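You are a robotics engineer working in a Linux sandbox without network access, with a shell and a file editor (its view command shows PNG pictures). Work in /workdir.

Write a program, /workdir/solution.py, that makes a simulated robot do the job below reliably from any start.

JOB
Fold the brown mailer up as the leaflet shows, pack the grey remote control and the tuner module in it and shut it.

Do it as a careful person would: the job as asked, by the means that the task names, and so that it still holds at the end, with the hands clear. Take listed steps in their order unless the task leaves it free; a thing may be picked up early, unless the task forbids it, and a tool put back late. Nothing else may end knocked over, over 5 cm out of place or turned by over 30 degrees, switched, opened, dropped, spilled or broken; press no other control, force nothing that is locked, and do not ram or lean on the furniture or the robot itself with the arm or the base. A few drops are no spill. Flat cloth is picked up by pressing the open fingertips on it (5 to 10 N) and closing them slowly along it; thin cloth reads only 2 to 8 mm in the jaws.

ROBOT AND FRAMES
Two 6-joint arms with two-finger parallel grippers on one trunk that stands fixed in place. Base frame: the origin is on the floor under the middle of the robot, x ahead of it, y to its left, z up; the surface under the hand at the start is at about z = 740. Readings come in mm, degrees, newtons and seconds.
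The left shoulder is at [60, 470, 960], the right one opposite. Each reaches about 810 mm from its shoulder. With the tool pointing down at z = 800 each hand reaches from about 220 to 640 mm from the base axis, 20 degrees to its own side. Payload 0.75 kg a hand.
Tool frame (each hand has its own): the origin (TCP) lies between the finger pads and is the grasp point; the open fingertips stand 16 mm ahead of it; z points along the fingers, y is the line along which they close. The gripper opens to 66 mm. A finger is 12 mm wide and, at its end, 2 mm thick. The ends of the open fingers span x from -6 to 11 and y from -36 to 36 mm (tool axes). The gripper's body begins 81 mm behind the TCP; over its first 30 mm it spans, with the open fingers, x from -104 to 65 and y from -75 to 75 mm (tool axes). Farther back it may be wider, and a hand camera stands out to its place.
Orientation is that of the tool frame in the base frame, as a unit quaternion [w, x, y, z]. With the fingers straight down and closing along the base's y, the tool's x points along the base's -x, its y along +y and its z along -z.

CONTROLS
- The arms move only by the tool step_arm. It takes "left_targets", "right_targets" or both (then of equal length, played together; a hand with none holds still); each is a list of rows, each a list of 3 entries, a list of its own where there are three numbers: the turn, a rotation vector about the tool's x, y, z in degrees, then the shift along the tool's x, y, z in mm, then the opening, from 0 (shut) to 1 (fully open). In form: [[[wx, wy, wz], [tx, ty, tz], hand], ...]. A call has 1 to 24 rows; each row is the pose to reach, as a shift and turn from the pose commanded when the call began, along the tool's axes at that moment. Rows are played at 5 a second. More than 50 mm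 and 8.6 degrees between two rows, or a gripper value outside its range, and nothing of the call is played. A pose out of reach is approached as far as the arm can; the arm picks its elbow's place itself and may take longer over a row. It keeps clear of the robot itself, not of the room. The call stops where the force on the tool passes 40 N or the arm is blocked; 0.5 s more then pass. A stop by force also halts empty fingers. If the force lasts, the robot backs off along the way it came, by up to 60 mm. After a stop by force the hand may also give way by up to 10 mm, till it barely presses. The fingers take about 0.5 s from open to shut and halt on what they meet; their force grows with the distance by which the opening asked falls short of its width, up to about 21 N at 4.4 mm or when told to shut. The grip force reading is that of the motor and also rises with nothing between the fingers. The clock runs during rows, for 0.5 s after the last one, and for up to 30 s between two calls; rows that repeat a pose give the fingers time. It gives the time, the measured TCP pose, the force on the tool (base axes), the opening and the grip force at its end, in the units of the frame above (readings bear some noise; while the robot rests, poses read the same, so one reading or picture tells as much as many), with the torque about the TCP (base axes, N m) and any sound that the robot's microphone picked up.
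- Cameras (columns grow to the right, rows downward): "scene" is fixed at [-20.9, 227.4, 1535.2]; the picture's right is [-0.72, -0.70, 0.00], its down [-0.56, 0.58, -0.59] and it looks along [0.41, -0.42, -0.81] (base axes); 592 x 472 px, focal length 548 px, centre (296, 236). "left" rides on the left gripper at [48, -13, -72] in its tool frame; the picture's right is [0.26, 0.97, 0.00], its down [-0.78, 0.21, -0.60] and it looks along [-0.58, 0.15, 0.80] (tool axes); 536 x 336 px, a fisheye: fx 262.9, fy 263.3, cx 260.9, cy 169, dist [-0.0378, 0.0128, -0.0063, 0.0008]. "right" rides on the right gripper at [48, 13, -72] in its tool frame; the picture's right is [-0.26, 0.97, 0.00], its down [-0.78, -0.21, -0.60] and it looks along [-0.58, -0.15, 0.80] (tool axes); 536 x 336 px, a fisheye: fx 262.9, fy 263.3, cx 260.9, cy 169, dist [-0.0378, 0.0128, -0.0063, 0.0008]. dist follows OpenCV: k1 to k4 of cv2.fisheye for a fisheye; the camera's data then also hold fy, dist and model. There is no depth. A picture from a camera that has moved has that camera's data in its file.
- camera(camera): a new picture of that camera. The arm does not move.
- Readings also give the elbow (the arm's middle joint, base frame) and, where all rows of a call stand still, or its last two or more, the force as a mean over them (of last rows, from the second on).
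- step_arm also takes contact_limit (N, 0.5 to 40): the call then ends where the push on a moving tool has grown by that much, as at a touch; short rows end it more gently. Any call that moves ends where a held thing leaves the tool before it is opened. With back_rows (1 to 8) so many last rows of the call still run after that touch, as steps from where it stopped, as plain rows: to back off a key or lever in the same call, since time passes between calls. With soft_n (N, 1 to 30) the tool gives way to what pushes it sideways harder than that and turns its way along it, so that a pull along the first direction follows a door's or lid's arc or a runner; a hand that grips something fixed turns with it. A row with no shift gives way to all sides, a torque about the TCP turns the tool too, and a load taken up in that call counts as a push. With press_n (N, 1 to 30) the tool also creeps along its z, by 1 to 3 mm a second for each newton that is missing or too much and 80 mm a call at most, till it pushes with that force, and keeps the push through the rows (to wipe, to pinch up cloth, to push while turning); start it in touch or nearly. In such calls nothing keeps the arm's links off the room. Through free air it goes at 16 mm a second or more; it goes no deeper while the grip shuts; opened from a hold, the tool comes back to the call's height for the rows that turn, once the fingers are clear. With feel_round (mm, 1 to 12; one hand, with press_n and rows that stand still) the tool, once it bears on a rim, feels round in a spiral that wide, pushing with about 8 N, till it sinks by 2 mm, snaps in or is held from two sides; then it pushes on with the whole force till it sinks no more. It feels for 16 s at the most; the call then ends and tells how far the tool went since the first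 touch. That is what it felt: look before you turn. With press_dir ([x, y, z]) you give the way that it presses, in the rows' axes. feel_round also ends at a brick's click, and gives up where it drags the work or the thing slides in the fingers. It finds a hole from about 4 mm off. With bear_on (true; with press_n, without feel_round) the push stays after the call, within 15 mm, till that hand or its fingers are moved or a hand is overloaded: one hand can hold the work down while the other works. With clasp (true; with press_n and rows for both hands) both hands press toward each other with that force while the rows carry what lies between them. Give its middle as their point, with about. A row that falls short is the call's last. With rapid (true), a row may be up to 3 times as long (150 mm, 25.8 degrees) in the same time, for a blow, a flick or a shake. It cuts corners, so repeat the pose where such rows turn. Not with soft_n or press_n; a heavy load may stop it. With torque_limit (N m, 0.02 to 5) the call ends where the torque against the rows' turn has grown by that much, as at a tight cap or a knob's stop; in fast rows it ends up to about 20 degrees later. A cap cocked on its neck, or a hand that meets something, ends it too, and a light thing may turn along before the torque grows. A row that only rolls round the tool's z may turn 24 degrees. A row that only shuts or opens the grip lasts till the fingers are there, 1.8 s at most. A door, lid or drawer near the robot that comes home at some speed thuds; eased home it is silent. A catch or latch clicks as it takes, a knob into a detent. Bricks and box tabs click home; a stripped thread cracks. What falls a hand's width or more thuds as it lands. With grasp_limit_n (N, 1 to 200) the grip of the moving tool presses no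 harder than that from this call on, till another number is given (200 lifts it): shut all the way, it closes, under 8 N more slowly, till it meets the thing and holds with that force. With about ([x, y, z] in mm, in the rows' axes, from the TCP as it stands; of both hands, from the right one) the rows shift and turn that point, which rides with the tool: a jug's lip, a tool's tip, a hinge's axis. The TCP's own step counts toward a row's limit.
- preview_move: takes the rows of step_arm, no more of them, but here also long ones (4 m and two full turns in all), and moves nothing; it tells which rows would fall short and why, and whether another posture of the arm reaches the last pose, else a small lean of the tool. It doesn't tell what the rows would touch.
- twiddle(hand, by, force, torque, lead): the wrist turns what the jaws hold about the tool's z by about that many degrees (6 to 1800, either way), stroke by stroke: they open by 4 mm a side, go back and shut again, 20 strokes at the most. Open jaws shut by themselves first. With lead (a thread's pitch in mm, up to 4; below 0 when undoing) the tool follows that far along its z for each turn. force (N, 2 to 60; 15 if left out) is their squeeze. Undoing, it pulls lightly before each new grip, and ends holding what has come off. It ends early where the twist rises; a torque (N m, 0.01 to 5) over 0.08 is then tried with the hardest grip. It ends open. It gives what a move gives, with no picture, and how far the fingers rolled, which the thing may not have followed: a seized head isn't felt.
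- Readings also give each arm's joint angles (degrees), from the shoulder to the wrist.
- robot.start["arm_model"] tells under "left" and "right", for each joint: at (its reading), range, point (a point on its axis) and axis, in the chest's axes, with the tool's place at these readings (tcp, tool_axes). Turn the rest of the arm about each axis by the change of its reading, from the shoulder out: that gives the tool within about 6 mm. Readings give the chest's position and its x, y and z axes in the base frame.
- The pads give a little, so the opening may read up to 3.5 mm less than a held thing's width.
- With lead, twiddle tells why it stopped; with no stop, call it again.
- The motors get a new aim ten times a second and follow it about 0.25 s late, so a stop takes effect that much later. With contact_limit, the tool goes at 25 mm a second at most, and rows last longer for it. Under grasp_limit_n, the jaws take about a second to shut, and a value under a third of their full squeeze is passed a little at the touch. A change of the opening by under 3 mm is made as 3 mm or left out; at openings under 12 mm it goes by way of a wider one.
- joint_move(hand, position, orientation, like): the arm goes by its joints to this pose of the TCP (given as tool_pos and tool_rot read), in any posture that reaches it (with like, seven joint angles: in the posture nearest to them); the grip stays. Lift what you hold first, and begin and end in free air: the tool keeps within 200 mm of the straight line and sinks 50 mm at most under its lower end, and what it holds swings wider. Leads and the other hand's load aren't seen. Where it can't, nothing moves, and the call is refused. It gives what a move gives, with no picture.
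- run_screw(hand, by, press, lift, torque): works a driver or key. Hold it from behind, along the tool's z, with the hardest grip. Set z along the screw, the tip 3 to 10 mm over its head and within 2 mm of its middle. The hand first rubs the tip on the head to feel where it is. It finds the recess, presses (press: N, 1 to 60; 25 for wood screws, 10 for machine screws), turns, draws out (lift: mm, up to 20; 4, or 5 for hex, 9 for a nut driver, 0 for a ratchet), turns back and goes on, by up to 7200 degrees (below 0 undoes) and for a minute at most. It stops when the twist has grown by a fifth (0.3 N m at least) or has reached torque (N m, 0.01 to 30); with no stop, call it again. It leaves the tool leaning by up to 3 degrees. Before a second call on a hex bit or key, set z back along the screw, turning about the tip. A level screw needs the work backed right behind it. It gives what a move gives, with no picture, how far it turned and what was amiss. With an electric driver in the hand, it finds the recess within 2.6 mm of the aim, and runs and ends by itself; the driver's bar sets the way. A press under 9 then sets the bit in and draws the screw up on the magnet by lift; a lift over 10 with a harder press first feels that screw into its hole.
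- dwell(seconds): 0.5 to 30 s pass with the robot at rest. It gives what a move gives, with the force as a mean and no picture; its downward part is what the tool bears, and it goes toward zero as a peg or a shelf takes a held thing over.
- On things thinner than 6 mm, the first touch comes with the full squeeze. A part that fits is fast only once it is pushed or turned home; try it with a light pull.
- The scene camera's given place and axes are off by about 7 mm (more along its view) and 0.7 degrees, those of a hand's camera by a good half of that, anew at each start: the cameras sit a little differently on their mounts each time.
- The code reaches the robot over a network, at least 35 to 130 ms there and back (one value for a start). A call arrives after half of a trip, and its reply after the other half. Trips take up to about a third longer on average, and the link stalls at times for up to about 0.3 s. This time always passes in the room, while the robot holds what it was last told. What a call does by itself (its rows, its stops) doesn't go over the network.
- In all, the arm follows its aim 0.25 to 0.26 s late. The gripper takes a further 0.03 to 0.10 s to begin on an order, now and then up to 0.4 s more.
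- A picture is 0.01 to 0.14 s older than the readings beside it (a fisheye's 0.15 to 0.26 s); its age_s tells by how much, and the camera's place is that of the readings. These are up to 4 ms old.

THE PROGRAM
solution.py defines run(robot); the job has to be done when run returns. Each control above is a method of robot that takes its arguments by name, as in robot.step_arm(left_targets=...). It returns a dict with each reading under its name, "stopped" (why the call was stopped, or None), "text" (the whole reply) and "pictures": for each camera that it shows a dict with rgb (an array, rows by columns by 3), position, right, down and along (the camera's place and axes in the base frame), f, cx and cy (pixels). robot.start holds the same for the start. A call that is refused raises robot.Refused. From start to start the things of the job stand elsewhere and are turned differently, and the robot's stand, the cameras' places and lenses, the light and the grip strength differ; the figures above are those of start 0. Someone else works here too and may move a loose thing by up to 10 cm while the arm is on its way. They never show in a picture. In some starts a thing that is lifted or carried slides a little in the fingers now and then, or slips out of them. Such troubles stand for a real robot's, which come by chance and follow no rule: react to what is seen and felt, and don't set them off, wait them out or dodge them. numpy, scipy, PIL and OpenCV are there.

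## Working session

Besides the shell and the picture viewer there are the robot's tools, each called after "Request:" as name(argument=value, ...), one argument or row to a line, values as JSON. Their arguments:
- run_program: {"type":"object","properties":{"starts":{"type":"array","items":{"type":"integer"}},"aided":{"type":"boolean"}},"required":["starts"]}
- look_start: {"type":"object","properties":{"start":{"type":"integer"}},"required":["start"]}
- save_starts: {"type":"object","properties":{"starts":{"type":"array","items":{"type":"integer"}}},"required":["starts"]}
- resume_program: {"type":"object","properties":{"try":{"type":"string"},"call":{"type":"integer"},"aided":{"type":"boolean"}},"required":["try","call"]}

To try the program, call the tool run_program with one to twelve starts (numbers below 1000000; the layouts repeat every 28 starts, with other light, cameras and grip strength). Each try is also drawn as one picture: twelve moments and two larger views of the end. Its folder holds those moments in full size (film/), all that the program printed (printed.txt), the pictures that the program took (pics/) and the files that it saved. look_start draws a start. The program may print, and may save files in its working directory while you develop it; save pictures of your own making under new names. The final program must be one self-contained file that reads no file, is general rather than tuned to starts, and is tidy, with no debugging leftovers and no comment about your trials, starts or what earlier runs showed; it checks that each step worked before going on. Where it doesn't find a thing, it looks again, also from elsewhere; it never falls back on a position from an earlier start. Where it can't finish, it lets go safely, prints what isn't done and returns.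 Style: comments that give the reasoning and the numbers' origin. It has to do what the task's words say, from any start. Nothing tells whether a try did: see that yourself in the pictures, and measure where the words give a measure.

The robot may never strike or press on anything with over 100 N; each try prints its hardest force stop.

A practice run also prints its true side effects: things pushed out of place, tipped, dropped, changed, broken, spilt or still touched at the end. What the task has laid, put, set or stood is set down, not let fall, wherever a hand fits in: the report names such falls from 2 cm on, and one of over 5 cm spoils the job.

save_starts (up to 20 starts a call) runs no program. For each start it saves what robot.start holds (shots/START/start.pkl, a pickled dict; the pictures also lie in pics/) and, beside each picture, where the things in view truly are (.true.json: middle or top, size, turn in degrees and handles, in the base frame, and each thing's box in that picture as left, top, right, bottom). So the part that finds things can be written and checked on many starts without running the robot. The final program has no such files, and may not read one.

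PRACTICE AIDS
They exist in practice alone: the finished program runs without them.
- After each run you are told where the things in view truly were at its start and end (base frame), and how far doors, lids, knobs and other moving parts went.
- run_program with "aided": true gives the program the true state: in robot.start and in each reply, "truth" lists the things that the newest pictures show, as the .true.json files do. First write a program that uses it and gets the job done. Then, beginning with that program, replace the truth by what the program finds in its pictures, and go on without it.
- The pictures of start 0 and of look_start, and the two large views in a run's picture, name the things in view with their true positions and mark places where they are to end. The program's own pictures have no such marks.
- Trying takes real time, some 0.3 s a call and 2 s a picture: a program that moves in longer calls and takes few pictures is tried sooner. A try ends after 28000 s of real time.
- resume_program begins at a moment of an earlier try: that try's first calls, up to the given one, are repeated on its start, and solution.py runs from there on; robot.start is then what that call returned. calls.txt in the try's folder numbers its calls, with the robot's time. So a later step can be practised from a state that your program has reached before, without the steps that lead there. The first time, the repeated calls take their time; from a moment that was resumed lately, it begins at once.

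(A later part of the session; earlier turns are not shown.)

```bash
cd /workdir && cat src/c_vision.py
```

```text
# -------------------------------------------------------------------------------------- vision

def ramp(value, zero, one):
    return np.clip((value - zero) / (one - zero), 0, 1).astype(np.float32)


def sample(image, uv):
    return map_coordinates(image, [uv[..., 1], uv[..., 0]], order=1)


def stated_pose(picture):
    """A camera's pose as the picture gives it (its axes are rounded, hence the SVD)."""
    U, _, V = np.linalg.svd(np.c_[picture['right'], picture['down'], picture['along']])
    return pose(picture['position'], U @ V)


class View:
    """A picture, its camera's pose, and how much each pixel looks like card, mat or grey."""

    def __init__(self, picture, camera, fingers=()):
        self.picture, self.camera = picture, camera
        self.shape = picture['rgb'].shape[:2]
        # Ratios of the channels do not change with shade. The green mat is in every picture and
        # serves as the white balance: its log ratios are taken to be -0.19 and 0.19.
        rgb = cv2.GaussianBlur(picture['rgb'].astype(np.float32), (0, 0), .8) + 4
        red, yellow = np.log(rgb[..., 0] / rgb[..., 1]), np.log(rgb[..., 1] / rgb[..., 2])
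        light = rgb.max(-1)
        green = (red < -.1) & (yellow > .03) & (light > 40)
        mat_light = 100.0
        if green.sum() > 1500:
            red -= np.median(red[green]) + .19
            yellow -= np.median(yellow[green]) - .19
            mat_light = np.median(light[green])
        # Then grey things lie near (0.04, 0.02) and card near (0.15, 0.26).
        brown = .4 * red + .9 * yellow
        seen = np.ones(self.shape, np.uint8)
        for finger in fingers:
            cv2.fillConvexPoly(seen, cv2.convexHull(self.lens(finger).astype(np.int32)), 0)
        self.seen = cv2.erode(seen, np.ones((7, 7), np.uint8)).astype(np.float32)
        lit = ramp(light, 25, 45) * self.seen           # darker pixels are the robot, or noise
        self.mat = ramp(red, 0, -.09) * lit
        self.card = ramp(brown, .11, .18) * ramp(red, 0, .06) * lit
        self.grey = ((1 - ramp(brown, .11, .18)) * ramp(red, -.09, -.02)
                     * ramp(light / mat_light, .75, 1.05) * self.seen)
        self.warmth = rgb[..., 0] - rgb[..., 1]

    def lens(self, points):
        """Pixels of points given in the camera's axes."""
        p = self.picture
        side = np.hypot(points[..., 0], points[..., 1]) + 1e-9
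        if 'dist' in p:
            angle = np.minimum(np.arctan2(side, points[..., 2]), 1.6)
            scale = angle * np.polyval([*p['dist'][::-1], 1], angle ** 2) / side
        else:
            scale = 1 / np.maximum(points[..., 2], 1)
        return points[..., :2] * scale[..., None] * (p['f'], p.get('fy', p['f'])) + (p['cx'], p['cy'])

    def project(self, points):
        return self.lens(apply(inv(self.camera), points))

    def cover(self, polygons):
        """Mask of the pixels that polygons (in pixels) cover."""
        mask = np.zeros(self.shape, np.uint8)
        for polygon in polygons:
            cv2.fillPoly(mask, [np.round(polygon * 16).astype(np.int32)], 1, shift=4)
        return mask


class Plan:
    """A grid over the part of the table that the arms reach, to look at pictures from above."""
    CELL = 3.0
    X0, Y0 = 120.0, -620.0
    X, Y = np.meshgrid(np.arange(X0, 800, CELL), np.arange(Y0, 560, CELL))

    @classmethod
    def of(cls, view, image, height):
        points = np.stack([cls.X, cls.Y, np.full(cls.X.shape, TABLE + height)], -1)
        return sample(image, view.project(points)).astype(np.float32)

    @classmethod
    def cover(cls, polygons, grow=0):
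        mask = np.zeros(cls.X.shape, np.uint8)
        for polygon in polygons:
            cv2.fillPoly(mask, [np.round((polygon[:, :2] - (cls.X0, cls.Y0)) / cls.CELL).astype(np.int32)], 1)
        return cls.grown(mask, grow)

    @classmethod
    def grown(cls, mask, by):
        return cv2.distanceTransform((mask == 0).astype(np.uint8), cv2.DIST_L2, 5) * cls.CELL <= by

    @classmethod
    def search(cls, inside, outside, polygons, yaws, rim, allowed=True):
        """Best place of a flat shape: 'inside' is to fill it and 'outside' a band round it.

        rim gives the band's inner and outer distance. Returns a score of at most 1, and the pose.
        """
        n = int((max(norm(p[:, :2], axis=1).max() for p in polygons) + rim[1]) / cls.CELL) + 1
        best = (-1.0, None)
        for yaw in yaws:
            shape = np.zeros((2 * n + 1, 2 * n + 1), np.uint8)
            for p in polygons:
                cv2.fillPoly(shape, [np.round((p @ rot(Z_AXIS, yaw).T)[:, :2] / cls.CELL + n).astype(np.int32)], 1)
            band = cls.grown(shape, rim[1]) & ~cls.grown(shape, rim[0])
            score = sum(cv2.filter2D(image, -1, np.float32(part / part.sum()), borderType=cv2.BORDER_CONSTANT)
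                        for image, part in ((inside, shape), (outside, band))) / 2 * allowed
            at = np.unravel_index(score.argmax(), score.shape)
            if score[at] > best[0]:
                best = (float(score[at]), on_table(cls.X[at], cls.Y[at], yaw))
        return best


def find_blank(view):
    """Score and rough pose of the flat blank; hidden parts count neither for nor against it."""
    evidence = Plan.of(view, view.card - view.mat, CARD)
    return Plan.search(evidence, -evidence, mailer_faces(np.eye(4), {})[::2], range(-180, 180, 5), (0, 25))


def match_outline(view, polygons, inside, outside, contrast, reach):
    """Pair the silhouette of polygons (in pixels) with steps from inside to outside in the picture.

    Returns the indices of the paired points, their outward normals, their distances from the
    step, and how many silhouette points were in view.
    """
    mask = view.cover(polygons).astype(np.float32)
    uv = np.concatenate(polygons)
    along = np.concatenate([np.roll(p, -1, 0) - np.roll(p, 1, 0) for p in polygons])
    normal = along[:, ::-1] * (1, -1) / (norm(along, axis=1, keepdims=True) + 1e-9)
    normal *= np.where(sample(mask, uv + 2 * normal) > .5, -1, 1)[:, None]
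    keep = (sample(view.seen, uv + 3 * normal) > .9) & (sample(view.seen, uv - 3 * normal) > .9)
    keep &= (sample(mask, uv - 1.5 * normal) > .9) & (sample(mask, uv - 3 * normal) > .9)
    keep &= (sample(mask, uv + 1.3 * normal) < .3) & (sample(mask, uv + 4 * normal) < .1)
    index = np.flatnonzero(keep)
    offsets = np.arange(-reach, reach + .1, .5)
    line = uv[index, None] + normal[index, None] * np.arange(-reach - 3, reach + 3.1, .5)[:, None]
    a, b, c = (sample(image, line) for image in (inside, outside, contrast))
    n = len(offsets)
    step = (a[:, :n] + a[:, 2:n + 2]) * (b[:, 10:n + 10] + b[:, 12:]) / 4
    slope = c[:, 4:n + 4] - c[:, 8:n + 8]
    best = np.argmax(step * slope * np.exp(-(offsets / reach) ** 2), 1).clip(1, n - 2)
    rows = np.arange(len(index))
    before, peak, after = (slope[rows, best + k] for k in (-1, 0, 1))
    distance = offsets[best] + (.25 * (before - after) / np.minimum(before - 2 * peak + after, -1e-6)).clip(-.5, .5)
    good = (step[rows, best] > .4) & (peak > 0)
    return index[good], normal[index[good]], distance[good], len(index)


class Fit:
    """Bends a model onto its silhouette in a picture (robust Gauss-Newton with a prior).

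    model(x) gives polygons in the camera's axes; sigma is how far each x may be from zero;
    reaches are the search distances, in pixels, of the rounds.
    """

    def __init__(self, view, model, sigma, evidence, reaches):
        sigma = np.asarray(sigma, float)
        self.x, self.count, self.share, self.error = np.zeros(len(sigma)), 0, 0.0, np.inf
        for reach in reaches:
            polygons = [view.lens(p) for p in model(self.x)]
            index, normal, distance, in_view = match_outline(view, polygons, *evidence, reach)
            if len(index) < 12:
                self.count = 0
                return
            uv = np.concatenate(polygons)[index]
            J = np.stack([((view.lens(np.concatenate(model(self.x + d))[index]) - uv) * normal).sum(1) / .05
                          for d in .05 * np.eye(len(sigma))], 1)
            # Neighbouring points err together, so each counts as if it were several times worse.
            scale, step = max(reach / 5, .6), np.zeros(len(sigma))
            for _ in range(8):
                weight = 1 / (1 + ((J @ step - distance) / scale) ** 2) / (2 * scale) ** 2
                self.information = J.T * weight @ J
                step = np.linalg.solve(self.information + np.diag(sigma ** -2),
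                                       J.T @ (weight * distance) - self.x / sigma ** 2)
            self.x = self.x + step
            miss = abs(J @ step - distance)
            self.count, self.error = int((miss < 1.5).sum()), float(np.median(miss))
            self.share = self.count / in_view

    def spread(self):
        """How uncertain each x is from the picture alone."""
        return np.sqrt(np.diag(inv(self.information + 1e-4 * np.eye(len(self.x)))))


def card_evidence(view):
    return view.card, np.maximum(view.mat, view.grey), view.warmth


def fit_camera(view, B, rough):
    """Where the camera truly is, from the outline of the flat blank at B."""
    faces = mailer_faces(B, {})
    camera = view.camera
    if rough:
        # An uncalibrated hand is up to 6 degrees and 25 mm off, which looks like 10 degrees.
        points = np.stack([Plan.X, Plan.Y, np.full(Plan.X.shape, TABLE + CARD)], -1)
        blank = Plan.cover(faces)
        inner, outer = blank & Plan.grown(~blank, 12), Plan.grown(blank, 12) & ~blank
        sign = np.r_[np.ones(inner.sum()), -np.ones(outer.sum())][::7]
        points = apply(inv(camera), np.r_[points[inner], points[outer]][::7])
        evidence = view.card - view.mat
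        tilts = np.arange(-12, 12.1, 1.5)
        turns = [from_rotvec((a, b, c)) for a in tilts for b in tilts for c in (-6, -3, 0, 3, 6)]
        camera = camera @ pose(R=max(turns, key=lambda R: sample(evidence, view.lens(points @ R)) @ sign))

    def model(x):
        to_camera = inv(camera @ from_six(x))
        return [apply(to_camera, face) for face in faces]

    fit = Fit(view, model, (20, 20, 20, 6, 6, 6), card_evidence(view), (18, 12, 8, 5, 3, 3))
    return camera @ from_six(fit.x), fit


def scan_crease(view, B, angles, name, choices):
    """Of these angles for one crease, the one whose silhouette holds most card and least mat."""
    evidence = view.card - np.maximum(view.mat, view.grey)

    def score(angle):
        faces = mailer_faces(B, {**angles, name: angle})
        # A slight pull toward the expected angle settles what the picture leaves open.
        return (view.cover([view.project(f) for f in faces]) * evidence).sum() - .3 * abs(angle - angles.get(name, 0))

    return float(max(choices, key=score))


def fit_mailer(view, B, angles, loose, reach=20):
    """Pose and crease angles of the mailer, starting from B and angles.

    loose tells for each crease that may have turned by how many degrees.
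    """
    names = list(loose)

    def state(x):
        return B @ planar(x), {**angles, **{n: angles.get(n, 0.0) + d for n, d in zip(names, x[3:])}}

    def model(x):
        T, turned = state(x)
        return mailer_faces(inv(view.camera) @ T, turned)

    reaches = [r for r in (20, 14, 9, 6, 4, 3, 3) if r <= reach]
    fit = Fit(view, model, [10, 10, 4, *loose.values()], card_evidence(view), reaches)
    return *state(fit.x), fit


def find_block(view, size, allowed, level=0.0):
    """Score and rough pose of a grey block that lies within the allowed cells of the plan."""
    grey = Plan.of(view, view.grey, level + size[2])
    ground = Plan.of(view, np.maximum(view.mat, view.card), level + size[2])
    # The band begins 8 mm out, because a side of the block shows beside its top.
    return Plan.search(grey - ground, ground - grey, block_faces(np.eye(4), size)[:1], range(0, 180, 6), (8, 20), allowed)


def fit_block(view, T, size):
    """A grey block's pose from its outline, starting from T."""
    ground = np.maximum(view.mat, view.card)
    fit = Fit(view, lambda x: block_faces(inv(view.camera) @ T @ planar(x), size), (8, 8, 6),
              (view.seen - ground, ground, view.grey - ground), (12, 8, 5, 4))
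    return T @ planar(fit.x), fit
```

```bash
cd /workdir && cat dev/base.py dev/bot.py
```

```text
import numpy as np, cv2, pickle, time
from scipy.spatial.transform import Rotation as Rot
from scipy.optimize import least_squares
A=lambda *a: np.array(a,float)
def unit(v):
    v=np.asarray(v,float); return v/np.linalg.norm(v)
def rot(axis,deg): return Rot.from_rotvec(unit(axis)*deg,degrees=True).as_matrix()
def rotvec(R): return Rot.from_matrix(R).as_rotvec(degrees=True)
def fromvec(w): return Rot.from_rotvec(w,degrees=True).as_matrix()
def pose(p=(0,0,0),R=None):
    T=np.eye(4); T[:3,3]=p
    if R is not None: T[:3,:3]=R
    return T
inv=np.linalg.inv
def xf(T,P): return np.asarray(P,float)@T[:3,:3].T+T[:3,3]
def turn_about(p,axis,deg):
    R=rot(axis,deg); return pose(np.asarray(p,float)-R@np.asarray(p,float),R)
def frame(z,y):
    z=unit(z); y=np.asarray(y,float); y=unit(y-z*(y@z)); return np.c_[np.cross(y,z),y,z]
def q2R(q): return Rot.from_quat([q[1],q[2],q[3],q[0]]).as_matrix()
def blend(T0,T1,s):
    return pose(T0[:3,3]+s*(T1[:3,3]-T0[:3,3]),T0[:3,:3]@fromvec(s*rotvec(T0[:3,:3].T@T1[:3,:3])))
SIDE={'left':1,'right':-1}
def rx(a): c,s=np.cos(a),np.sin(a); return np.array([[1,0,0],[0,c,-s],[0,s,c]])
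def ry(a): c,s=np.cos(a),np.sin(a); return np.array([[c,0,s],[0,1,0],[-s,0,c]])
def rz(a): c,s=np.cos(a),np.sin(a); return np.array([[c,-s,0],[s,c,0],[0,0,1]])
UP,UPF,FORE,HAND=299.9,59.4,300.0,199.8
def fk(h,q,full=False):
    """q: six joint angles in degrees"""
    s=SIDE[h]; a=np.radians(q); p0=A(60,470*s,960)
    R1=rz(-s*a[0]); R2=R1@ry(a[1]); p1=p0+R2@A(UPF,0,UP); R3=R2@ry(a[2]); p2=p1+R3@A(0,0,FORE)
    R4=R3@rz(-s*a[3]); R5=R4@ry(a[4]); R6=R5@rz(-s*a[5]); p3=p2+R6@A(0,0,HAND)
    T=pose(p3,R6)
    if full: return T,[p0,p0,p1,p2,p2,p2],[-s*R1[:,2],R2[:,1],R3[:,1],-s*R4[:,2],R5[:,1],-s*R6[:,2]],[R1,R2,R3,R4,R5,R6]
    return T
def joints(r,h): return np.array(r[h+'_joint angles'])[[0,1,3,4,5,6]]
def read_pose(r,h): return pose(r[h+'_tool_pos'],q2R(r[h+'_tool_rot']))
QLO=A(-175,-104,2,-175,6,-175); QHI=A(175,70,178,175,126,175)
def ik(h,T,near=None):
    s=SIDE[h]; w=T[:3,3]-HAND*T[:3,2]-A(60,470*s,960)
    a0=-s*np.arctan2(w[1],w[0]); r=np.hypot(w[0],w[1]); d=np.linalg.norm(w); L=np.hypot(UP,UPF); o=np.arctan2(UPF,UP)
    c=(d*d-L*L-FORE*FORE)/(2*L*FORE)
    if abs(c)>1: return None
    e=np.arccos(c); a1=np.arctan2(r,w[2])-np.arctan2(FORE*np.sin(e),L+FORE*c)-o; a2=e+o
    M=(rz(-s*a0)@ry(a1+a2)).T@T[:3,:3]
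    b=np.arccos(np.clip(M[2,2],-1,1)); f=np.arctan2(M[1,2],M[0,2]); g=np.arctan2(M[2,1],-M[2,0])
    out=[]
    for ff,bb,gg in((f,b,g),(f+np.pi,-b,g+np.pi)):
        q=np.degrees([a0,a1,a2,-s*ff,bb,-s*gg]); q=(q+180)%360-180; out.append(q)
    return out[0]
def margin(q): return -99 if q is None else float(min((q-QLO).min(),(QHI-q).min()))
def aim(head,pitch,roll=0.):
    """tool pointing along heading (deg from +x), pitch below level; roll 0 = jaws level, camera below/behind"""
    return rz(np.radians(head))@ry(np.radians(90+pitch))@rz(np.radians(roll))
MOUNT={h:pose((48,-12.8*s,-71.7),Rot.from_matrix(A([.256*s,-.775,-.577],[.967,.206*s,.153*s],[0,-.597,.802])).as_matrix()) for h,s in SIDE.items()}
FRICTION=A(.22,.6,.35,.15,.25,.15)
STIFF=A(.75,4.7,4.,.19,.7,.19)
def give(h,q,F):
    T,P,Ax,_=fk(h,q,True); tip=xf(T,(0,0,16))
    return np.array([np.cross(a,tip-p)@F/1000 for a,p in zip(Ax,P)])/STIFF
def grav(h,q):
    T,P,Ax,R=fk(h,q,True); pts=[((P[1]+P[2])/2,.8,1),(P[2]+(P[3]-P[2])*.45,.75,2),(P[3]+T[:3,2]*90,.9,4)]
    return np.array([0]+[sum(m*((c[0]-P[j][0])*Ax[j][1]-(c[1]-P[j][1])*Ax[j][0]) for c,m,k in pts if k>=j)*9.81e-3 for j in range(1,5)]+[0])
PRIOR=A(.7,.7,.7,3,3,3, 8,8,8,.6,.6,.6, 3,3,6,.4,.4,.4, .01,.1,.15,.6,.4,.01)
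def true_tool(h,x,q,T,g=None):
    g=grav(h,q) if g is None else g
    S=A(60,470*SIDE[h],960); R=fromvec(x[9:12])
    return pose(S-R@S+x[6:9],R)@fk(h,q+x[:6]+g*x[18:24])@inv(fk(h,q))@T
def mount(h,x): return MOUNT[h]@pose(x[12:15],fromvec(x[15:18]))
def err6(E): return np.r_[E[:3,3],rotvec(E[:3,:3])]
class Bot:
    def __init__(s,robot):
        s.r=robot; s.last=robot.start; s.log=[]; s.ncall=0
        s.cmd={h:read_pose(s.last,h) for h in SIDE}
        s.grip={h:1.0 for h in SIDE}; s.x={h:np.zeros(24) for h in SIDE}
        s.want={h:s.cmd[h] for h in SIDE}; s.qw={h:s.q(h) for h in SIDE}; s.lead={h:np.zeros(6) for h in SIDE}
        s.F={}; s.views=[]; s.B=None; s.ang={}; s.tang={}; s.tB=None; s.lines=[]; s.states={}
    KEEP=('F','cmd','grip','x','want','qw','lead','views','B','ang','tang','tB','ncall','last')
    def mark(s,name):
        import copy
        s.states[name]=copy.deepcopy({k:getattr(s,k) for k in s.KEEP}); s.say('MARK',name,'call',s.ncall)
    def restore(s,path,name):
        for k,v in pickle.load(open(path+'/states.pkl','rb'))[name].items(): setattr(s,k,v)
    def say(s,*a): s.lines.append(' '.join(str(np.round(x,1)) if isinstance(x,(np.ndarray,float)) else str(x) for x in a))
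    def save(s):
        pickle.dump(s.log,open('log.pkl','wb')); pickle.dump(s.states,open('states.pkl','wb')); open('say.txt','w').write('\n'.join(s.lines)+'\n')
    def q(s,h): return joints(s.last,h)
    def tool(s,h): return true_tool(h,s.x[h],s.q(h),read_pose(s.last,h))
    def to_read(s,h,T,near):
        R=T
        for _ in range(4):
            q=ik(h,R,near)
            if q is None: return None
            R=R@inv(true_tool(h,s.x[h],q,R))@T
        return ik(h,R,near)
    def note(s,kind,r,**k):
        s.ncall+=1
        if r.get('truth'):
            B,s.tang=true_box(r['truth'],s.tang); s.tB=s.tB if B is None else B
        s.log.append(dict(kind=kind,r={a:b for a,b in r.items() if a!='text'},want=dict(s.want),tool={h:s.tool(h) for h in SIDE},grip=dict(s.grip),x=dict(s.x),B=s.B,tB=s.tB,tang=dict(s.tang),ncall=s.ncall,**k))
    def play(s,paths,comp=1.,**kw):
        n=max(len(p) for p in paths.values()); plan={h:[] for h in paths}; paths={h:p+[p[-1]]*(n-len(p)) for h,p in paths.items()}
        now={h:(s.cmd[h],s.grip[h],s.want[h],s.qw[h],s.lead[h]) for h in paths}; F0={h:s.F.get(h,np.zeros(3)) for h in paths}
        def step(h,prev,T,g,F):
            q=s.to_read(h,T,prev[3])
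            if margin(q)<1: raise RuntimeError(f'{h} cannot reach {T[:3,3].round()} {q} from {prev[3]}')
            lead=np.clip(prev[4]+4*(q-prev[3]),-FRICTION,FRICTION)
            return fk(h,q+comp*lead+give(h,q,F)),g,T,q,lead
        for i in range(n):
            goal={h:(p[i][0],p[i][1],p[i][2] if len(p[i])>2 else np.zeros(3)) for h,p in paths.items()}; m=1
            for h in paths:
                e=step(h,now[h],*goal[h]); d=err6(inv(now[h][0])@e[0])
                if abs(e[3]-now[h][3]).max()>100: raise RuntimeError(f'{h} wrist flip {e[3]} {now[h][3]}')
                m=max(m,int(max(np.linalg.norm(d[:3])/42,np.linalg.norm(d[3:])/8,abs(e[3]-now[h][3]).max()/14))+1)
            for h,(T,g,F) in goal.items():
                T0=now[h][2]
                for k in range(1,m+1): now[h]=step(h,now[h],blend(T0,T,k/m),g,F0[h]+(F-F0[h])*k/m); plan[h].append(now[h])
                F0[h]=F
        n=len(plan[h]); s.F.update(F0)
        if type(s.r).__name__=='Fake': s.r.check(s,plan)
        i=0
        while i<n:
            args={}
            for h,p in plan.items():
                I=inv(s.cmd[h]); args[h+'_targets']=[[rotvec((I@e[0])[:3,:3]).tolist(),(I@e[0])[:3,3].tolist(),float(e[1])] for e in p[i:i+24]]
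            r=s.r.step_arm(**args,**kw); s.last=r; i+=24
            for h,p in plan.items():
                s.cmd[h],s.grip[h],s.want[h],s.qw[h],s.lead[h]=p[min(i-1,n-1)]
                if 'press_n' in kw: s.sync(h)
            if r['stopped']:
                for h in SIDE: s.sync(h)
            s.note('move',r)
            if r['stopped']: s.say('STOP',r['stopped']); break
            for k in r:
                if 'out of reach' in k: raise RuntimeError(k[:5]+r[k])
                if 'sound' in k or 'heard' in k: s.say('SOUND',k,r[k])
            extra=[l for l in r['text'].split('\n') if not l.startswith(('t:','left','right','chest','truth','stops so far'))]
            if extra: s.say('TEXT',extra)
        return r
    def load(s,h):
        q=s.q(h); T,P,Ax,_=fk(h,q,True); qc=ik(h,s.cmd[h]); tq=(qc-q-s.lead[h])*STIFF; d=xf(T,TIP)-P[0]
        return -SIDE[h]*tq[0]/np.hypot(*d[:2])*1000,tq
    def sync(s,h): s.cmd[h]=read_pose(s.last,h); s.want[h]=s.tool(h); s.qw[h]=ik(h,s.cmd[h],s.q(h)); s.lead[h]=np.zeros(6); s.F[h]=np.zeros(3)
    def line(s,h,Ts,g=None,mm=30,deg=6,hold=0):
        rows=[];T0=s.want[h];g=s.grip[h] if g is None else g
        for T in (Ts if isinstance(Ts,list) else [Ts]):
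            n=int(max(np.linalg.norm(T[:3,3]-T0[:3,3])/mm,np.linalg.norm(rotvec(T0[:3,:3].T@T[:3,:3]))/deg))+1
            rows+=[(blend(T0,T,k/n),g) for k in range(1,n+1)]; T0=T
        return rows+[rows[-1]]*hold
    def jline(s,h,T,g=None,mm=30,deg=6,hold=0):
        """straight in joint space"""
        g=s.grip[h] if g is None else g; q0=s.qw[h]; q1=s.to_read(h,T,q0)
        if margin(q1)<1: raise RuntimeError(f'{h} cannot reach {T[:3,3].round()} {q1}')
        Ts=[true_tool(h,s.x[h],q,fk(h,q)) for q in np.linspace(q0,q1,max(2,int(abs(q1-q0).max()/2)+2))]
        cost=np.cumsum([0]+[max(np.linalg.norm(b[:3,3]-a[:3,3])/mm,np.linalg.norm(rotvec(a[:3,:3].T@b[:3,:3]))/deg,1e-6) for a,b in zip(Ts,Ts[1:])])
        n=int(cost[-1])+1; u=np.interp(np.arange(1,n+1)/n*cost[-1],cost,np.linspace(0,1,len(Ts)))
        rows=[(true_tool(h,s.x[h],q,fk(h,q)),g) for q in q0+(q1-q0)*u[:,None]]
        return rows+[rows[-1]]*hold
    def go(s,h,Ts,g=None,mm=30,deg=6,hold=0,F=None,**kw):
        rows=s.line(h,Ts,g,mm,deg,hold)
        return s.play({h:rows if F is None else [r+(s.B[:3,:3]@A(*F),) for r in rows]},**kw)
    def jgo(s,h,T,g=None,mm=30,deg=6,hold=0,**kw): return s.play({h:s.jline(h,T,g,mm,deg,hold)},**kw)
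    def pic(s,c):
        r=s.r.camera(camera=c); s.note('pic',r,cam=c,read=dict(s.last,pictures=None,text=None)); return r['pictures'][c]
    def cam(s,h,pic):
        T=cam_pose(pic)@inv(MOUNT[h]); return true_tool(h,s.x[h],s.q(h),T)@mount(h,s.x[h])
    def show(s,h,tag=''):
        d=s.tool(h); c=s.want[h]; R=s.B[:3,:3].T
        s.say(tag,h[0],'#',s.ncall,'tip',xf(inv(s.B)@d,(2,0,16)),'err',R@(d[:3,3]-c[:3,3]),'F',R@s.last[h+'_ft_force'],'w',s.last[h+'_grip_width'],s.last[h+'_grasp_force'])
    def angles(s,tag=''):
        s.say(tag,'#',s.ncall,{k:round(v) for k,v in s.tang.items() if abs(v)>.5},None if s.tB is None else np.r_[s.tB[:2,3],np.degrees(np.arctan2(s.tB[1,0],s.tB[0,0]))])
    def add_view(s,h,pic):
        C,n,m,info=fit_view(pic,s.B,s.cam(h,pic),sum(v[0]==h for v in s.views)<3)
        s.say('view',h,n,m,err6(inv(s.cam(h,pic))@C))
        s.rms=0
        if n>60 and m<.35:
            cov=inv(info)+np.diag(A(.4,.4,.4,.12,.12,.12)**2); q=s.q(h)
            s.views.append((h,q,cam_pose(pic)@inv(MOUNT[h]),inv(s.B)@C,np.linalg.cholesky(inv(cov)).T,grav(h,q)))
            s.solve()
    def solve(s):
        B0=s.B
        def unpack(z): return B0@pose((z[0],z[1],0),rz(np.radians(z[2]))),{'left':z[3:27],'right':z[27:]}
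        def res(z):
            B,x=unpack(z)
            return np.concatenate([W@err6(inv(B@C)@true_tool(h,x[h],q,T,g)@mount(h,x[h])) for h,q,T,C,W,g in s.views]+[x['left']/PRIOR,x['right']/PRIOR,z[:3]/A(30,30,5)])
        r=least_squares(res,np.r_[0,0,0,s.x['left'],s.x['right']],loss='soft_l1',f_scale=2,x_scale=np.r_[5,5,1,PRIOR,PRIOR],max_nfev=8)
        s.B,s.x=unpack(r.x); s.rms=np.sqrt(np.mean(r.fun[:-51]**2))
        for h in SIDE: s.want[h]=true_tool(h,s.x[h],s.qw[h],fk(h,s.qw[h]))
def fit_view(pic,B,C0,coarse):
    mask=finger_mask(pic['rgb'])
    if coarse:
        f=cv2.GaussianBlur(pic['rgb'].astype(np.float32),(0,0),1); R=f[...,0]
        card=((R-f[...,1]>.06*R)&(f[...,1]-f[...,2]>.08*R)&(R>70)).astype(np.float32); M=cv2.GaussianBlur(np.where(mask,0,2*card-1).astype(np.float32),(0,0),3)
        Pi=xf(B,np.c_[OUT-8*OUTN,np.full(len(OUT),CARD)])[::3]; Po=xf(B,np.c_[OUT+8*OUTN,np.full(len(OUT),CARD)])[::3]; P=np.r_[Pi,Po]; sg=np.r_[np.ones(len(Pi)),-np.ones(len(Po))]
        best=[]
        for a in np.arange(-10,10.1,1.5):
          for b in np.arange(-10,10.1,1.5):
            for c in np.arange(-6,6.1,3):
                C=C0@pose(R=fromvec((a,b,c))); uv=project(pic,C,P); best.append((map_coordinates(M,uv.T[::-1],order=1)@sg,a,b,c))
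        C0=C0@pose(R=fromvec(max(best)[1:]))
    x=np.zeros(6); mk=lambda x:C0@pose(x[:3],fromvec(x[3:]))
    for rad in (16,12,8,5,3,3):
        P,uv,n=flat_matches(pic,mk(x),B,rad,mask)
        if len(P)<20: return C0,0,9,None
        f=lambda x:np.r_[((project(pic,mk(x),P)-uv)*n).sum(1),x[:3]/20*rad/3,x[3:]/6*rad/3]
        r=least_squares(f,x,loss='cauchy',f_scale=rad/5); x=r.x
    e=r.fun[:-6]
    return mk(x),len(e),float(np.median(abs(e))),r.jac.T@r.jac/1.0**2
TIP=A(2,0,16)
def at_tip(B,p,R,tip=TIP): return B@pose(np.asarray(p,float)-R@tip,R)
PARK={h:pose((330,330*SIDE[h],1000),aim(-20*SIDE[h],90)) for h in SIDE}
def calibrate(b):
    b.play({h:b.jline(h,PARK[h],1.) for h in SIDE})
    for h,s in SIDE.items():
        for x,y,z,hd,pt,rl in [(0,90,200,-20,90,0),(20,60,130,-40,75,70),(0,150,100,-90,55,0),(60,120,100,-110,60,-70),(60,80,110,-70,85,-80),(-60,100,100,-20,60,30),(0,20,100,-60,60,-90),(0,20,100,-60,60,90),(0,100,160,-60,80,0)]:
            T=pose(b.B[:3,3]+A(x,y*s,z),aim(hd*s,pt,rl*s))
            if margin(b.to_read(h,T,b.qw[h]))<3: b.say('skip',x,y,z); continue
            b.jgo(h,T,hold=2); b.add_view(h,b.pic(h))
        b.jgo(h,PARK[h])
        b.say(h,b.x[h],'rms',b.rms)
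    b.say('B',b.B[:3,3],np.degrees(np.arctan2(b.B[1,0],b.B[0,0])))
def run(robot):
    b=Bot(robot)
    np.set_printoptions(suppress=True,linewidth=250)
    try: main(b)
    finally: b.save()
```

```bash
cd /workdir && cat dev/hl.py dev/f1.py dev/f2.py dev/f3.py
```

```text
def cs(a): return np.cos(np.radians(a)),np.sin(np.radians(a))
OTHER={'left':'right','right':'left'}; LR={'left':'L','right':'R'}
def dry(b): return type(b.r).__name__=='Fake'
def snap(b):
    if dry(b): b.r.snap(b)
def tipz(b,h,f=1):
    return xf(inv(b.B)@b.tool(h),A(2,f*SIDE[h]*(b.last[h+'_grip_width']/2+1),16.5))*[1,SIDE[h],1]
def st(b,h,tag='',pics=(),f=1):
    for c in pics: b.pic(c)
    now={k:round(v) for k,v in b.tang.items()}; old=getattr(b,'shown',{}); b.shown=now
    b.say(tag,h[0],'#%d'%b.ncall,'tip',tipz(b,h,f).round(1),'F',(b.B[:3,:3].T@b.last[h+'_ft_force']).round().astype(int),'w',b.last[h+'_grip_width'],' '.join(f'{k}={v}' for k,v in now.items() if v!=old.get(k,0)),'B',b.tB[:2,3].round(),round(np.degrees(np.arctan2(b.tB[1,0],b.tB[0,0]))))
def track(b):
    if not dry(b): b.B=b.tB.copy(); b.ang=dict(b.tang)
def fp(b,h,p,R,g=0.,f=0):
    """box-frame pose (given for the left side, mirrored for the right) putting the inner tip edge of finger f at p"""
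    s=SIDE[h]; M=np.diag([1,s,1]); return at_tip(b.B,M@A(*p),M@R@M,A(2,f*s*33*g,16.5))
def force(b,h,F): return b.B[:3,:3]@(A(*F)*[1,SIDE[h],1])
def lowest(R,f):
    C=A(*[(x-2,f*y,0) for x in(-3.5,7.5) for y in(0,2)]); return -(C@R.T)[:,2].min()
def up(b,h,dz,g=None):
    T=b.want[h].copy(); T[2,3]+=dz; b.go(h,T,g)
def park(b,h): up(b,h,80); b.jgo(h,PARK[h])
def hold_down(b,h,p,R=aim(-90,60,0),F=18,g=0.):
    b.jgo(h,fp(b,h,(p[0],p[1],p[2]+80),R),g)
    b.go(h,fp(b,h,(p[0],p[1],p[2]+6),R),mm=15)
    T=fp(b,h,p,R); b.play({h:[(T,g,A(0,0,-F*k)) for k in (.2,.4,.7,1)]}); st(b,h,'hold',f=0)
def let_go(b,h):
    b.play({h:[(b.want[h],b.grip[h],A(0,0,-12*k)) for k in (.6,.3,0)]}); up(b,h,80)
def scoop(b,h,edge,d,L,R,f=1,F=4,top=55,hold=18,back=.5):
    """friction lift of a flap of length L; returns P(a,z): finger pose a inward of the hinge"""
    d=A(*d,0); e=A(*edge,lowest(R,f)); n=np.cross(d,(0,0,1))
    P=lambda a,z,g=1.,lean=0,tilt=0: fp(b,h,e+d*(a+L)+A(0,0,z),rot(d,lean)@rot(n,tilt)@R,g,f)
    ff=lambda a: force(b,h,(d*cs(a)[0]-A(0,0,cs(a)[1]))*F*.7)
    b.jgo(h,P(-L-6,80),1.); b.go(h,P(-L-6,6),mm=15); b.go(h,[P(-L-6,-.5),P(-L-1,-.5)],mm=2); st(b,h,'scoop',f=f)
    o=OTHER[h]; brace=lambda k:(b.want[o],b.grip[o],A(0,0,-hold)-ff(0)*k*back)
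    b.play({h:[(P(-L+2,-.5),0.,ff(0)*k) for k in(.3,.6,1)],o:[brace(k) for k in(.3,.6,1)]},grasp_limit_n=F); st(b,h,' shut',f=f)
    for aa in (range(1,13),range(13,22),range(22,37,2),range(39,top+1,3)):
        b.play({h:[(P(-L*cs(a)[0]+2,L*cs(a)[1]),0.,ff(a)) for a in aa]}); st(b,h,f" {aa[-1]} {b.last[h+'_grasp_force']}",f=f)
    c,s=cs(top); b.play({h:[(P(-L*c-a,L*s+z),1.,ff(top)*k) for a,z,k in((0,2,.5),(5,6,0))],o:[brace(.5),brace(0)]},grasp_limit_n=200)
    b.go(h,P(-L-6,L*s+6),mm=15); st(b,h,' off',[h],f=f)
    return P
def fold(b,h,P,L,r,a1,g=.8,lean=0,tilt=0):
    b.go(h,[P(-L-6,8,g,0,tilt),P(-L+5,9,g,0,tilt)],g,mm=10); st(b,h,' under')
    def Q(a):
        c,s=cs(a); q=np.interp(a,[10,45],[L-5,r]); return P(-q*c-1.4*s,q*s-1.4*c,g,lean*np.clip((a-40)/70,0,1),tilt*np.clip((140-a)/60,0,1))
    b.go(h,[Q(a) for a in range(20,61,10)],mm=10); st(b,h,' up'); b.go(h,[Q(a) for a in range(70,91,10)],mm=10); st(b,h,' up')
    b.go(h,[Q(a) for a in range(100,a1+1,10)],mm=10,hold=2); st(b,h,' folded',[h])
def flap(b,h,edge,d,L,R,f):
    d=A(*d,0); e=A(*edge,lowest(R,f)); n=np.cross(d,(0,0,1))
    return lambda a,z,g=1.,lean=0,tilt=0: fp(b,h,e+d*(a+L)+A(0,0,z),rot(d,lean)@rot(n,tilt)@R,g,f)
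def scoop(b,h,edge,d,L,R,f,F,stages):
    P=flap(b,h,edge,d,L,R,f); d=A(*d,0); o=OTHER[h]
    ff=lambda a: force(b,h,(d*cs(a)[0]-A(0,0,cs(a)[1]))*F*.75)
    b.jgo(h,P(-L-7,80),1.); b.go(h,P(-L-7,5),mm=15); b.go(h,[P(-L-7,-1.5),P(-L-2,-1.5)],mm=2)
    brace=lambda k:(b.want[o],b.grip[o],A(0,0,-12)-ff(0)*k*max(0,1-4/F))
    b.play({h:[(P(-L,-1.5),0.,ff(0)*k) for k in(.3,.6,1)],o:[brace(k) for k in(.3,.6,1)]},grasp_limit_n=F); st(b,h,'shut',f=f)
    for aa in stages:
        b.play({h:[(P(-L*cs(a)[0],L*cs(a)[1]),0.,ff(a)) for a in aa]}); st(b,h,f" {aa[-1]} {b.last[h+'_grasp_force']}",f=f)
    top=aa[-1]; c,s=cs(top); b.play({h:[(P(-L*c-a,L*s+z),1.,ff(top)*k) for a,z,k in((0,1,.5),(5,3,0))],o:[brace(.5),brace(0)]},grasp_limit_n=200)
    b.go(h,P(-L-7,L*s+3),mm=15); st(b,h,' off',[h],f=f)
    return P
def front_wall(b,h):
    scoop(b,h,(-117.5,40),(1,0),61,aim(0,84,90),-1,9,[range(1,15),range(15,29)]); track(b)
    P=flap(b,h,(-117.5,30),(1,0),61,aim(0,84,90),-1)
    b.go(h,P(-68,-.5),mm=10,hold=1); b.go(h,P(-57,-.5),mm=4); st(b,h,' under',f=-1)
    def Q(a):
        c,s=cs(a); q=np.interp(a,[0,50],[58,50]); k=np.clip((a-30)/70,0,1); m=np.interp(a,[0,30,90,160],[1,1.6,2.5,4])
        return P(-q*c-1.4*s,max(q*s-1.4*c,0),np.interp(a,[60,120],[1,.5]),-20*k,-6*k),np.interp(a,[60,120],[1,.5]),force(b,h,A(m*(s if a>90 else 1),0,m*min(c,0)))
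    for aa in(range(3,31,3),range(35,91,5),range(95,146,5)):
        b.ang['front']=aa[0]; b.play({h:[Q(a) for a in aa]}); st(b,h,f' {aa[-1]}',f=-1)
    b.ang['front']=85; b.play({h:[Q(a)[:2] for a in range(135,69,-10)]}); up(b,h,70); st(b,h,'front',[h])
def front_ear(b,h,roll=90):
    b.ang['front']=76; track(b); th=b.ang['front']; W=turn_about((-56.4,0,1.4),(0,1,0),th); u,v=41,38
    def E(a,du=0):
        T=W@turn_about((0,90,1.4),(1,0,0),a)@pose((-56.4-u-du,90+v,1.4),aim(0,0,roll)); return fp(b,h,T[:3,3],T[:3,:3])
    e=b.ang.get('fear'+LR[h],0)
    b.jgo(h,E(e,60),.5); b.go(h,E(e),mm=15,hold=1); b.go(h,E(e),0.,hold=2); st(b,h,'pinch',f=0); b.ang['fear'+LR[h]]=85
    b.go(h,[E(a) for a in np.linspace(e,90,16)[1:]],deg=8); st(b,h,' ear',f=0)
    b.go(h,[E(a) for a in range(97,156,7)],deg=8,hold=1); st(b,h,' ear',[h],f=0)
    b.go(h,[E(a) for a in range(146,80,-7)],deg=8); b.go(h,E(83),.3,hold=1); b.go(h,E(83,50)); st(b,h,'fear',[h],f=0)
def back_ear(b,h):
    track(b); P=scoop(b,h,(82,143),(0,-1),53,aim(-90,80,-90),1,4,[range(1,22),range(23,55,2)])
    fold(b,h,P,53,42,160,tilt=15); b.ang['bear'+LR[h]]=85
    b.go(h,[P(10,45,.8),P(-10,70,.8),P(-10,110,.8)]); st(b,h,'bear',[h])
def back_wall(b,h):
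    u,v=34,44; r=np.hypot(u,v); e0=np.degrees(np.arctan2(v,u)); o=OTHER[h]
    def G(a,lean):
        c,s=cs(a+e0); R=aim(0,90-lean,180); return fp(b,h,A(56.4+r*c,90,1.4+r*s)+8*R[:,2],R)
    track(b); T=G(0,0); T[2,3]+=60; b.jgo(h,T,.4)
    b.go(h,G(0,-8),.4,mm=15,hold=1); b.go(h,G(0,-8),0.,hold=2); st(b,h,'pinch',f=0)
    def row(a):
        c,s=cs(a+e0); m=np.interp(a,[0,8,40,55,90],[0,2,2.5,3.5,3.5])
        return G(a,np.interp(a,[0,45,90],[-8,28,28])),0.,force(b,h,(-m*s,0,m*c))
    for aa in (range(2,23,2),range(24,47,2),range(49,68,3),range(70,92,3)):
        b.ang['back']=aa[3]; b.play({h:[row(a) for a in aa]}); st(b,h,f'swing {aa[-1]}',f=0)
    b.ang['back']=90
def prop(b,h):
    track(b); R=aim(-90,45,180); P=lambda y,z,x=0:fp(b,h,(59+x,y,z),R,1.,1 if R[0,1]>0 else -1)
    b.jgo(h,P(170,100,14),1.); b.go(h,[P(100,25,14),P(68,12,14)],mm=15); b.go(h,P(68,9,0),mm=4,hold=1); st(b,h,'prop',f=0)
    b.play({h:[(P(68,5),1.,A(0,0,-12*k)) for k in (.2,.4,.7,1)]}); st(b,h,'prop',[h,OTHER[h]],f=0); snap(b)
HR=aim(-90,60,180)
def walls(b):
    hold_down(b,'left',(35,55,4),HR,F=12); track(b); h='right'
    front_wall(b,h); b.mark('front'); front_ear(b,h); back_ear(b,h); b.jgo(h,PARK[h]); b.mark('rears')
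def walls2(b):
    b.ang.update(b.tang); h='right'
    let_go(b,'left'); track(b); hold_down(b,'left',(-5,42,4),aim(-90,60,180),F=12); back_wall(b,h); b.mark('swing')
    let_go(b,'left'); b.go('left',fp(b,'left',(-5,170,110),HR)); st(b,h,'alone',['left'],f=0); prop(b,'left')
    b.play({h:[(b.want[h],.3)]*3}); st(b,h,'open',f=0); b.go(h,b.want[h]@pose((0,0,-60))); st(b,h,'away',[h,'scene'],f=0); b.mark('back')
def dr(a): return A(*cs(a))
O2=A(93.3,1.4)
def side_scoop(b,h,N=9,top=44):
    track(b); scoop(b,h,(-3,221),(0,-1),60,aim(-90,82,-90),1,N,[range(1,22),range(22,top+1,1)]); b.ang["inner"+LR[h]]=32; track(b)
def side_roll(b,h,X=-22,r=38,tilt=-12):
    track(b); n=LR[h]
    def put(P,p,o,F=(0,0),f=-1): return fp(b,h,(X,*P),aim(-90,p,-90)@rot((0,1,0),tilt),o/66,f),o/66,force(b,h,(0,*F))
    b.jgo(h,put((232,45),50,0)[0],0.); b.go(h,put((226,10),50,0)[0],mm=12,hold=1); b.go(h,[put(P,50,0)[0] for P in((214,10),(209,21),(201,31),(186,31),(171,34))],mm=4); st(b,h,'under',f=-1)
    def rise(a): return put(O2+np.interp(a,[8,40,88],[84,80,75])*dr(a+15),np.interp(a,[40,88],[50,76]),0,1.*dr(a+110))
    for aa in (range(10,31,2),range(33,61,3),range(63,85,3)):
        b.ang['outer'+n]=aa[0]; b.ang['inner'+n]=50; b.play({h:[rise(a) for a in aa]}); st(b,h,f' {aa[-1]}',f=-1)
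    track(b); b.mark('risen'); side_close(b,h)
def side_close(b,h,X=-22,tilt=-12):
    n=LR[h]
    def put(P,p,o,F=(0,0),f=-1): return fp(b,h,(X,*P),aim(-90,p,-90)@rot((0,1,0),tilt),o/66,f),o/66,force(b,h,(0,*F))
    def two(Y,z,p,yb=94.5,F=(0,0)): return put((Y,z),p,np.clip((yb-Y)/cs(p)[1],0,66),F)
    b.play({h:[two(85,74,p,y) for p,y in((76,87),(76,92),(76,100),(76,108),(76,110))]}); st(b,h,' open',f=-1)
    K=A([85,74,110,68],[79,66,107,60],[75,56,104,52],[68,40,98,40],[65,29,96,33],[73,28.5,95,32],[80,30.5,95,32],[87,33,95,32])
    def both(y,z,y2,z2): return put((y,z),90-np.degrees(np.arctan2(z-z2,y2-y)),np.hypot(z-z2,y2-y))
    for a,c in zip(K,K[1:]):
        b.play({h:[both(*k) for k in np.linspace(a,c,5)[1:]]}); st(b,h,f' {c[:2]} {b.last[h+"_grasp_force"]}',f=-1)
    b.play({h:[put((90.5,32),p,0) for p in(83,83,86,90,90)]}); st(b,h,f'shut {b.last[h+"_grasp_force"]}'); b.mark('pinched')
    for zz in ((31,30,28,26),(24,22,20,18)):
        b.play({h:[put((90.5,z),90,0,(0,-min(12,(32-z)*3))) for z in zz]},grasp_limit_n=14); st(b,h,f'slide {b.last[h+"_grasp_force"]}')
    b.play({h:[(b.tool(h)@pose((0,0,-3)),.4)]*3},grasp_limit_n=200); st(b,h,'open'); up(b,h,60); st(b,h,'up',[h]); b.mark('clicked')
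def ridge(b,h,X=-22):
    def put(P,F=(0,0)): return fp(b,h,(X,*P),aim(-90,90,-90)@rot((0,1,0),-12),0,1),0.,force(b,h,(0,*F))
    track(b); b.go(h,put((89,80))[0],0.,hold=3); b.go(h,put((89,69))[0],0.,mm=4,hold=1); st(b,h,'over')
    b.play({h:[put((89,65),(0,-F)) for F in (3,6,9,12,15,18,20,20)]}); st(b,h,'pressed')
    up(b,h,30); st(b,h,'up',[h])
def straddle(b,o,X=18,g=.45,p=50):
    track(b); b.jgo(o,low(b,o,p+6,X-30,100,89),g); b.go(o,[low(b,o,p+3,X-12,40,89),low(b,o,p,X,9,89)],mm=12,hold=1); st(b,o,'above',[o],f=0)
    b.go(o,low(b,o,p,X,2,89),mm=3,hold=1); b.play({o:[(low(b,o,p,X,Y=89),g,A(0,0,-14*k)) for k in(.2,.4,.7,1)]}); st(b,o,'jig',f=0)
    b.play({o:[(b.want[o],0.,A(0,0,-12))]*3},grasp_limit_n=200); st(b,o,'shut',f=0)
def ear(b,h,end):
    track(b); P=scoop(b,h,(82*end,143),(0,-1),53,aim(-90,80,-90),1,4,[range(1,22),range(23,55,2)])
    fold(b,h,P,53,42,160,tilt=15*(end>0)); b.ang[('bear' if end>0 else 'fear')+LR[h]]=85
    b.go(h,[P(10,45,.8),P(-10,70,.8),P(-10,110,.8)]); st(b,h,'ear')
def lift(b,h,end,top=54):
    u,v=(36,36) if end>0 else (30,38); wall='back' if end>0 else 'front'
    def G(a):
        R=aim(0,96 if end>0 else 64,0); T=turn_about((56.4*end,0,1.4),(0,-end,0),a)@pose(A((56.4+u)*end,91,1.4+v)+10*R[:,2],R); return fp(b,h,T[:3,3],T[:3,:3])
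    track(b); T=G(0); T[2,3]+=60; b.jgo(h,T,.4)
    b.go(h,G(0),.4,mm=15,hold=1); b.go(h,G(0),0.,hold=2,grasp_limit_n=200); st(b,h,'pinch',f=0)
    for aa in (range(3,top//2+1,3),range(top//2+3,top+1,3)):
        b.ang[wall]=aa[-1]-5; b.play({h:[(G(a),0.) for a in aa]}); st(b,h,f'lift {aa[-1]}',f=0)
    b.ang[wall]=15; b.play({h:[(G(a),0.) for a in range(top,top-21,-5)]}); st(b,h,'back',f=0); b.go(h,b.want[h],.3,hold=2); up(b,h,70); st(b,h,'lifted',f=0)
def front_up(b,h):
    track(b); P=flap(b,h,(-117.5,44),(1,0),61,aim(0,84,-90),1)
    b.jgo(h,P(-68,80),1.); b.go(h,P(-68,4),mm=15,hold=1); b.go(h,P(-55,4),mm=4); st(b,h,' under',f=1)
    def Q(a,q=None,g=1.):
        c,s=cs(a); q=q or np.interp(a,[0,50],[56,46]); k=np.clip((a-30)/60,0,1); m=np.interp(a,[0,30,90],[1,1.6,2.5])
        return P(-q*c-1.4*s,max(q*s-1.4*c,0),g,-15*k,-6*k),g,force(b,h,A(m*g,0,0))
    for aa in(range(6,31,3),range(35,61,5),range(65,91,5)):
        b.ang['front']=aa[0]; b.play({h:[Q(a) for a in aa]}); st(b,h,f' {aa[-1]}',f=1)
    b.ang['front']=90; b.play({h:[Q(90,q,g) for q,g in((43,.8),(40,.6),(38,.4),(36,.2),(36,.04))]+[(Q(90,36,.04)[0],0.)]*2}); st(b,h,'front',[h],f=1)
def low(b,h,p,X=30,z=2.8,Y=91):
    R=aim(0,p,180); C=A(*[(x-2,0,0) for x in(-3.5,7.5)]); return fp(b,h,(X,Y,z-(C@R.T)[:,2].min()),R)
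def jig(b,o,X=26,g=.4):
    track(b); b.jgo(o,low(b,o,52,X-40,100),g); b.go(o,[low(b,o,48,X-16,35),low(b,o,44,X-3,9)],mm=12,hold=1); st(b,o,'above',[o],f=0)
    b.go(o,low(b,o,44,X,2),mm=3,hold=1); b.play({o:[(low(b,o,44,X),g,A(0,0,-14*k)) for k in(.2,.4,.7,1)]}); st(b,o,'jig',[o],f=0)
def push_lid(b,h,top=96,r=200):
    track(b); R=aim(-68,28,-90); f=1 if R[2,1]<0 else -1; a0=b.ang['back']
    def G(a,d=16):
        W=turn_about((56.4,0,1.4),(0,-1,0),a); k=np.clip((a-a0)/(90-a0),0,1)
        return fp(b,h,xf(W,(56.4+r+d*.33,78.5-d*.82,-d*.47)),aim(-68-4*k,28,-90+80*k),1.,f)
    T=G(a0-3,-25); T[2,3]+=60; b.jgo(h,T,1.); T=G(a0-3,16); Tb=T.copy(); Tb[:3,3]+=force(b,h,(0,35,0)); b.go(h,[Tb,T],mm=12); st(b,h,'under',[h],f=f)
    for aa in (np.arange(a0,45,3),np.arange(46,75,3),np.linspace(76,top,9)):
        b.ang['back']=aa[len(aa)//2]; b.play({h:[(G(a,np.interp(a,[a0,a0+20],[16,32])),1.) for a in aa]}); st(b,h,f'lid {aa[-1]:.0f}',f=f)
    b.ang['back']=87; return G
def prep(b):
    hold_down(b,'right',(0,42,4),HR,F=12); h='left'; ear(b,h,1); ear(b,h,-1); side_scoop(b,h); up(b,h,80); b.jgo(h,PARK[h]); let_go(b,'right'); b.jgo('right',PARK['right']); track(b)
    hold_down(b,'left',(0,42,4),HR,F=12); h='right'
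    ear(b,h,1); ear(b,h,-1); b.mark('ears'); side_scoop(b,h); up(b,h,80); b.mark('prep')
def walls1(b):
    h,o='right','left'; lift(b,h,1); lift(b,h,-1); b.mark('lifted')
    let_go(b,o); track(b); hold_down(b,o,(22,40,4),aim(-90,66,180),F=12); front_up(b,h); b.mark('front')
def walls2(b):
    h,o='right','left'; let_go(b,o); st(b,h,'alone',f=0); jig(b,o)
    b.go(h,b.want[h],.3,hold=2); up(b,h,70); st(b,h,'away',[h],f=0); b.mark('jig'); snap(b)
def walls3(b):
    h,o='right','left'; G=push_lid(b,h); st(b,o,'lid',[o,h],f=0); b.mark('lid')
    b.play({o:[(b.want[o],0.,A(0,0,-10))]*3},grasp_limit_n=200); st(b,o,'shut',f=0)
    b.go(h,[G(86,32),G(86,-25)],mm=10); st(b,h,'away',[h,o,'scene']); b.mark('both'); snap(b)
```

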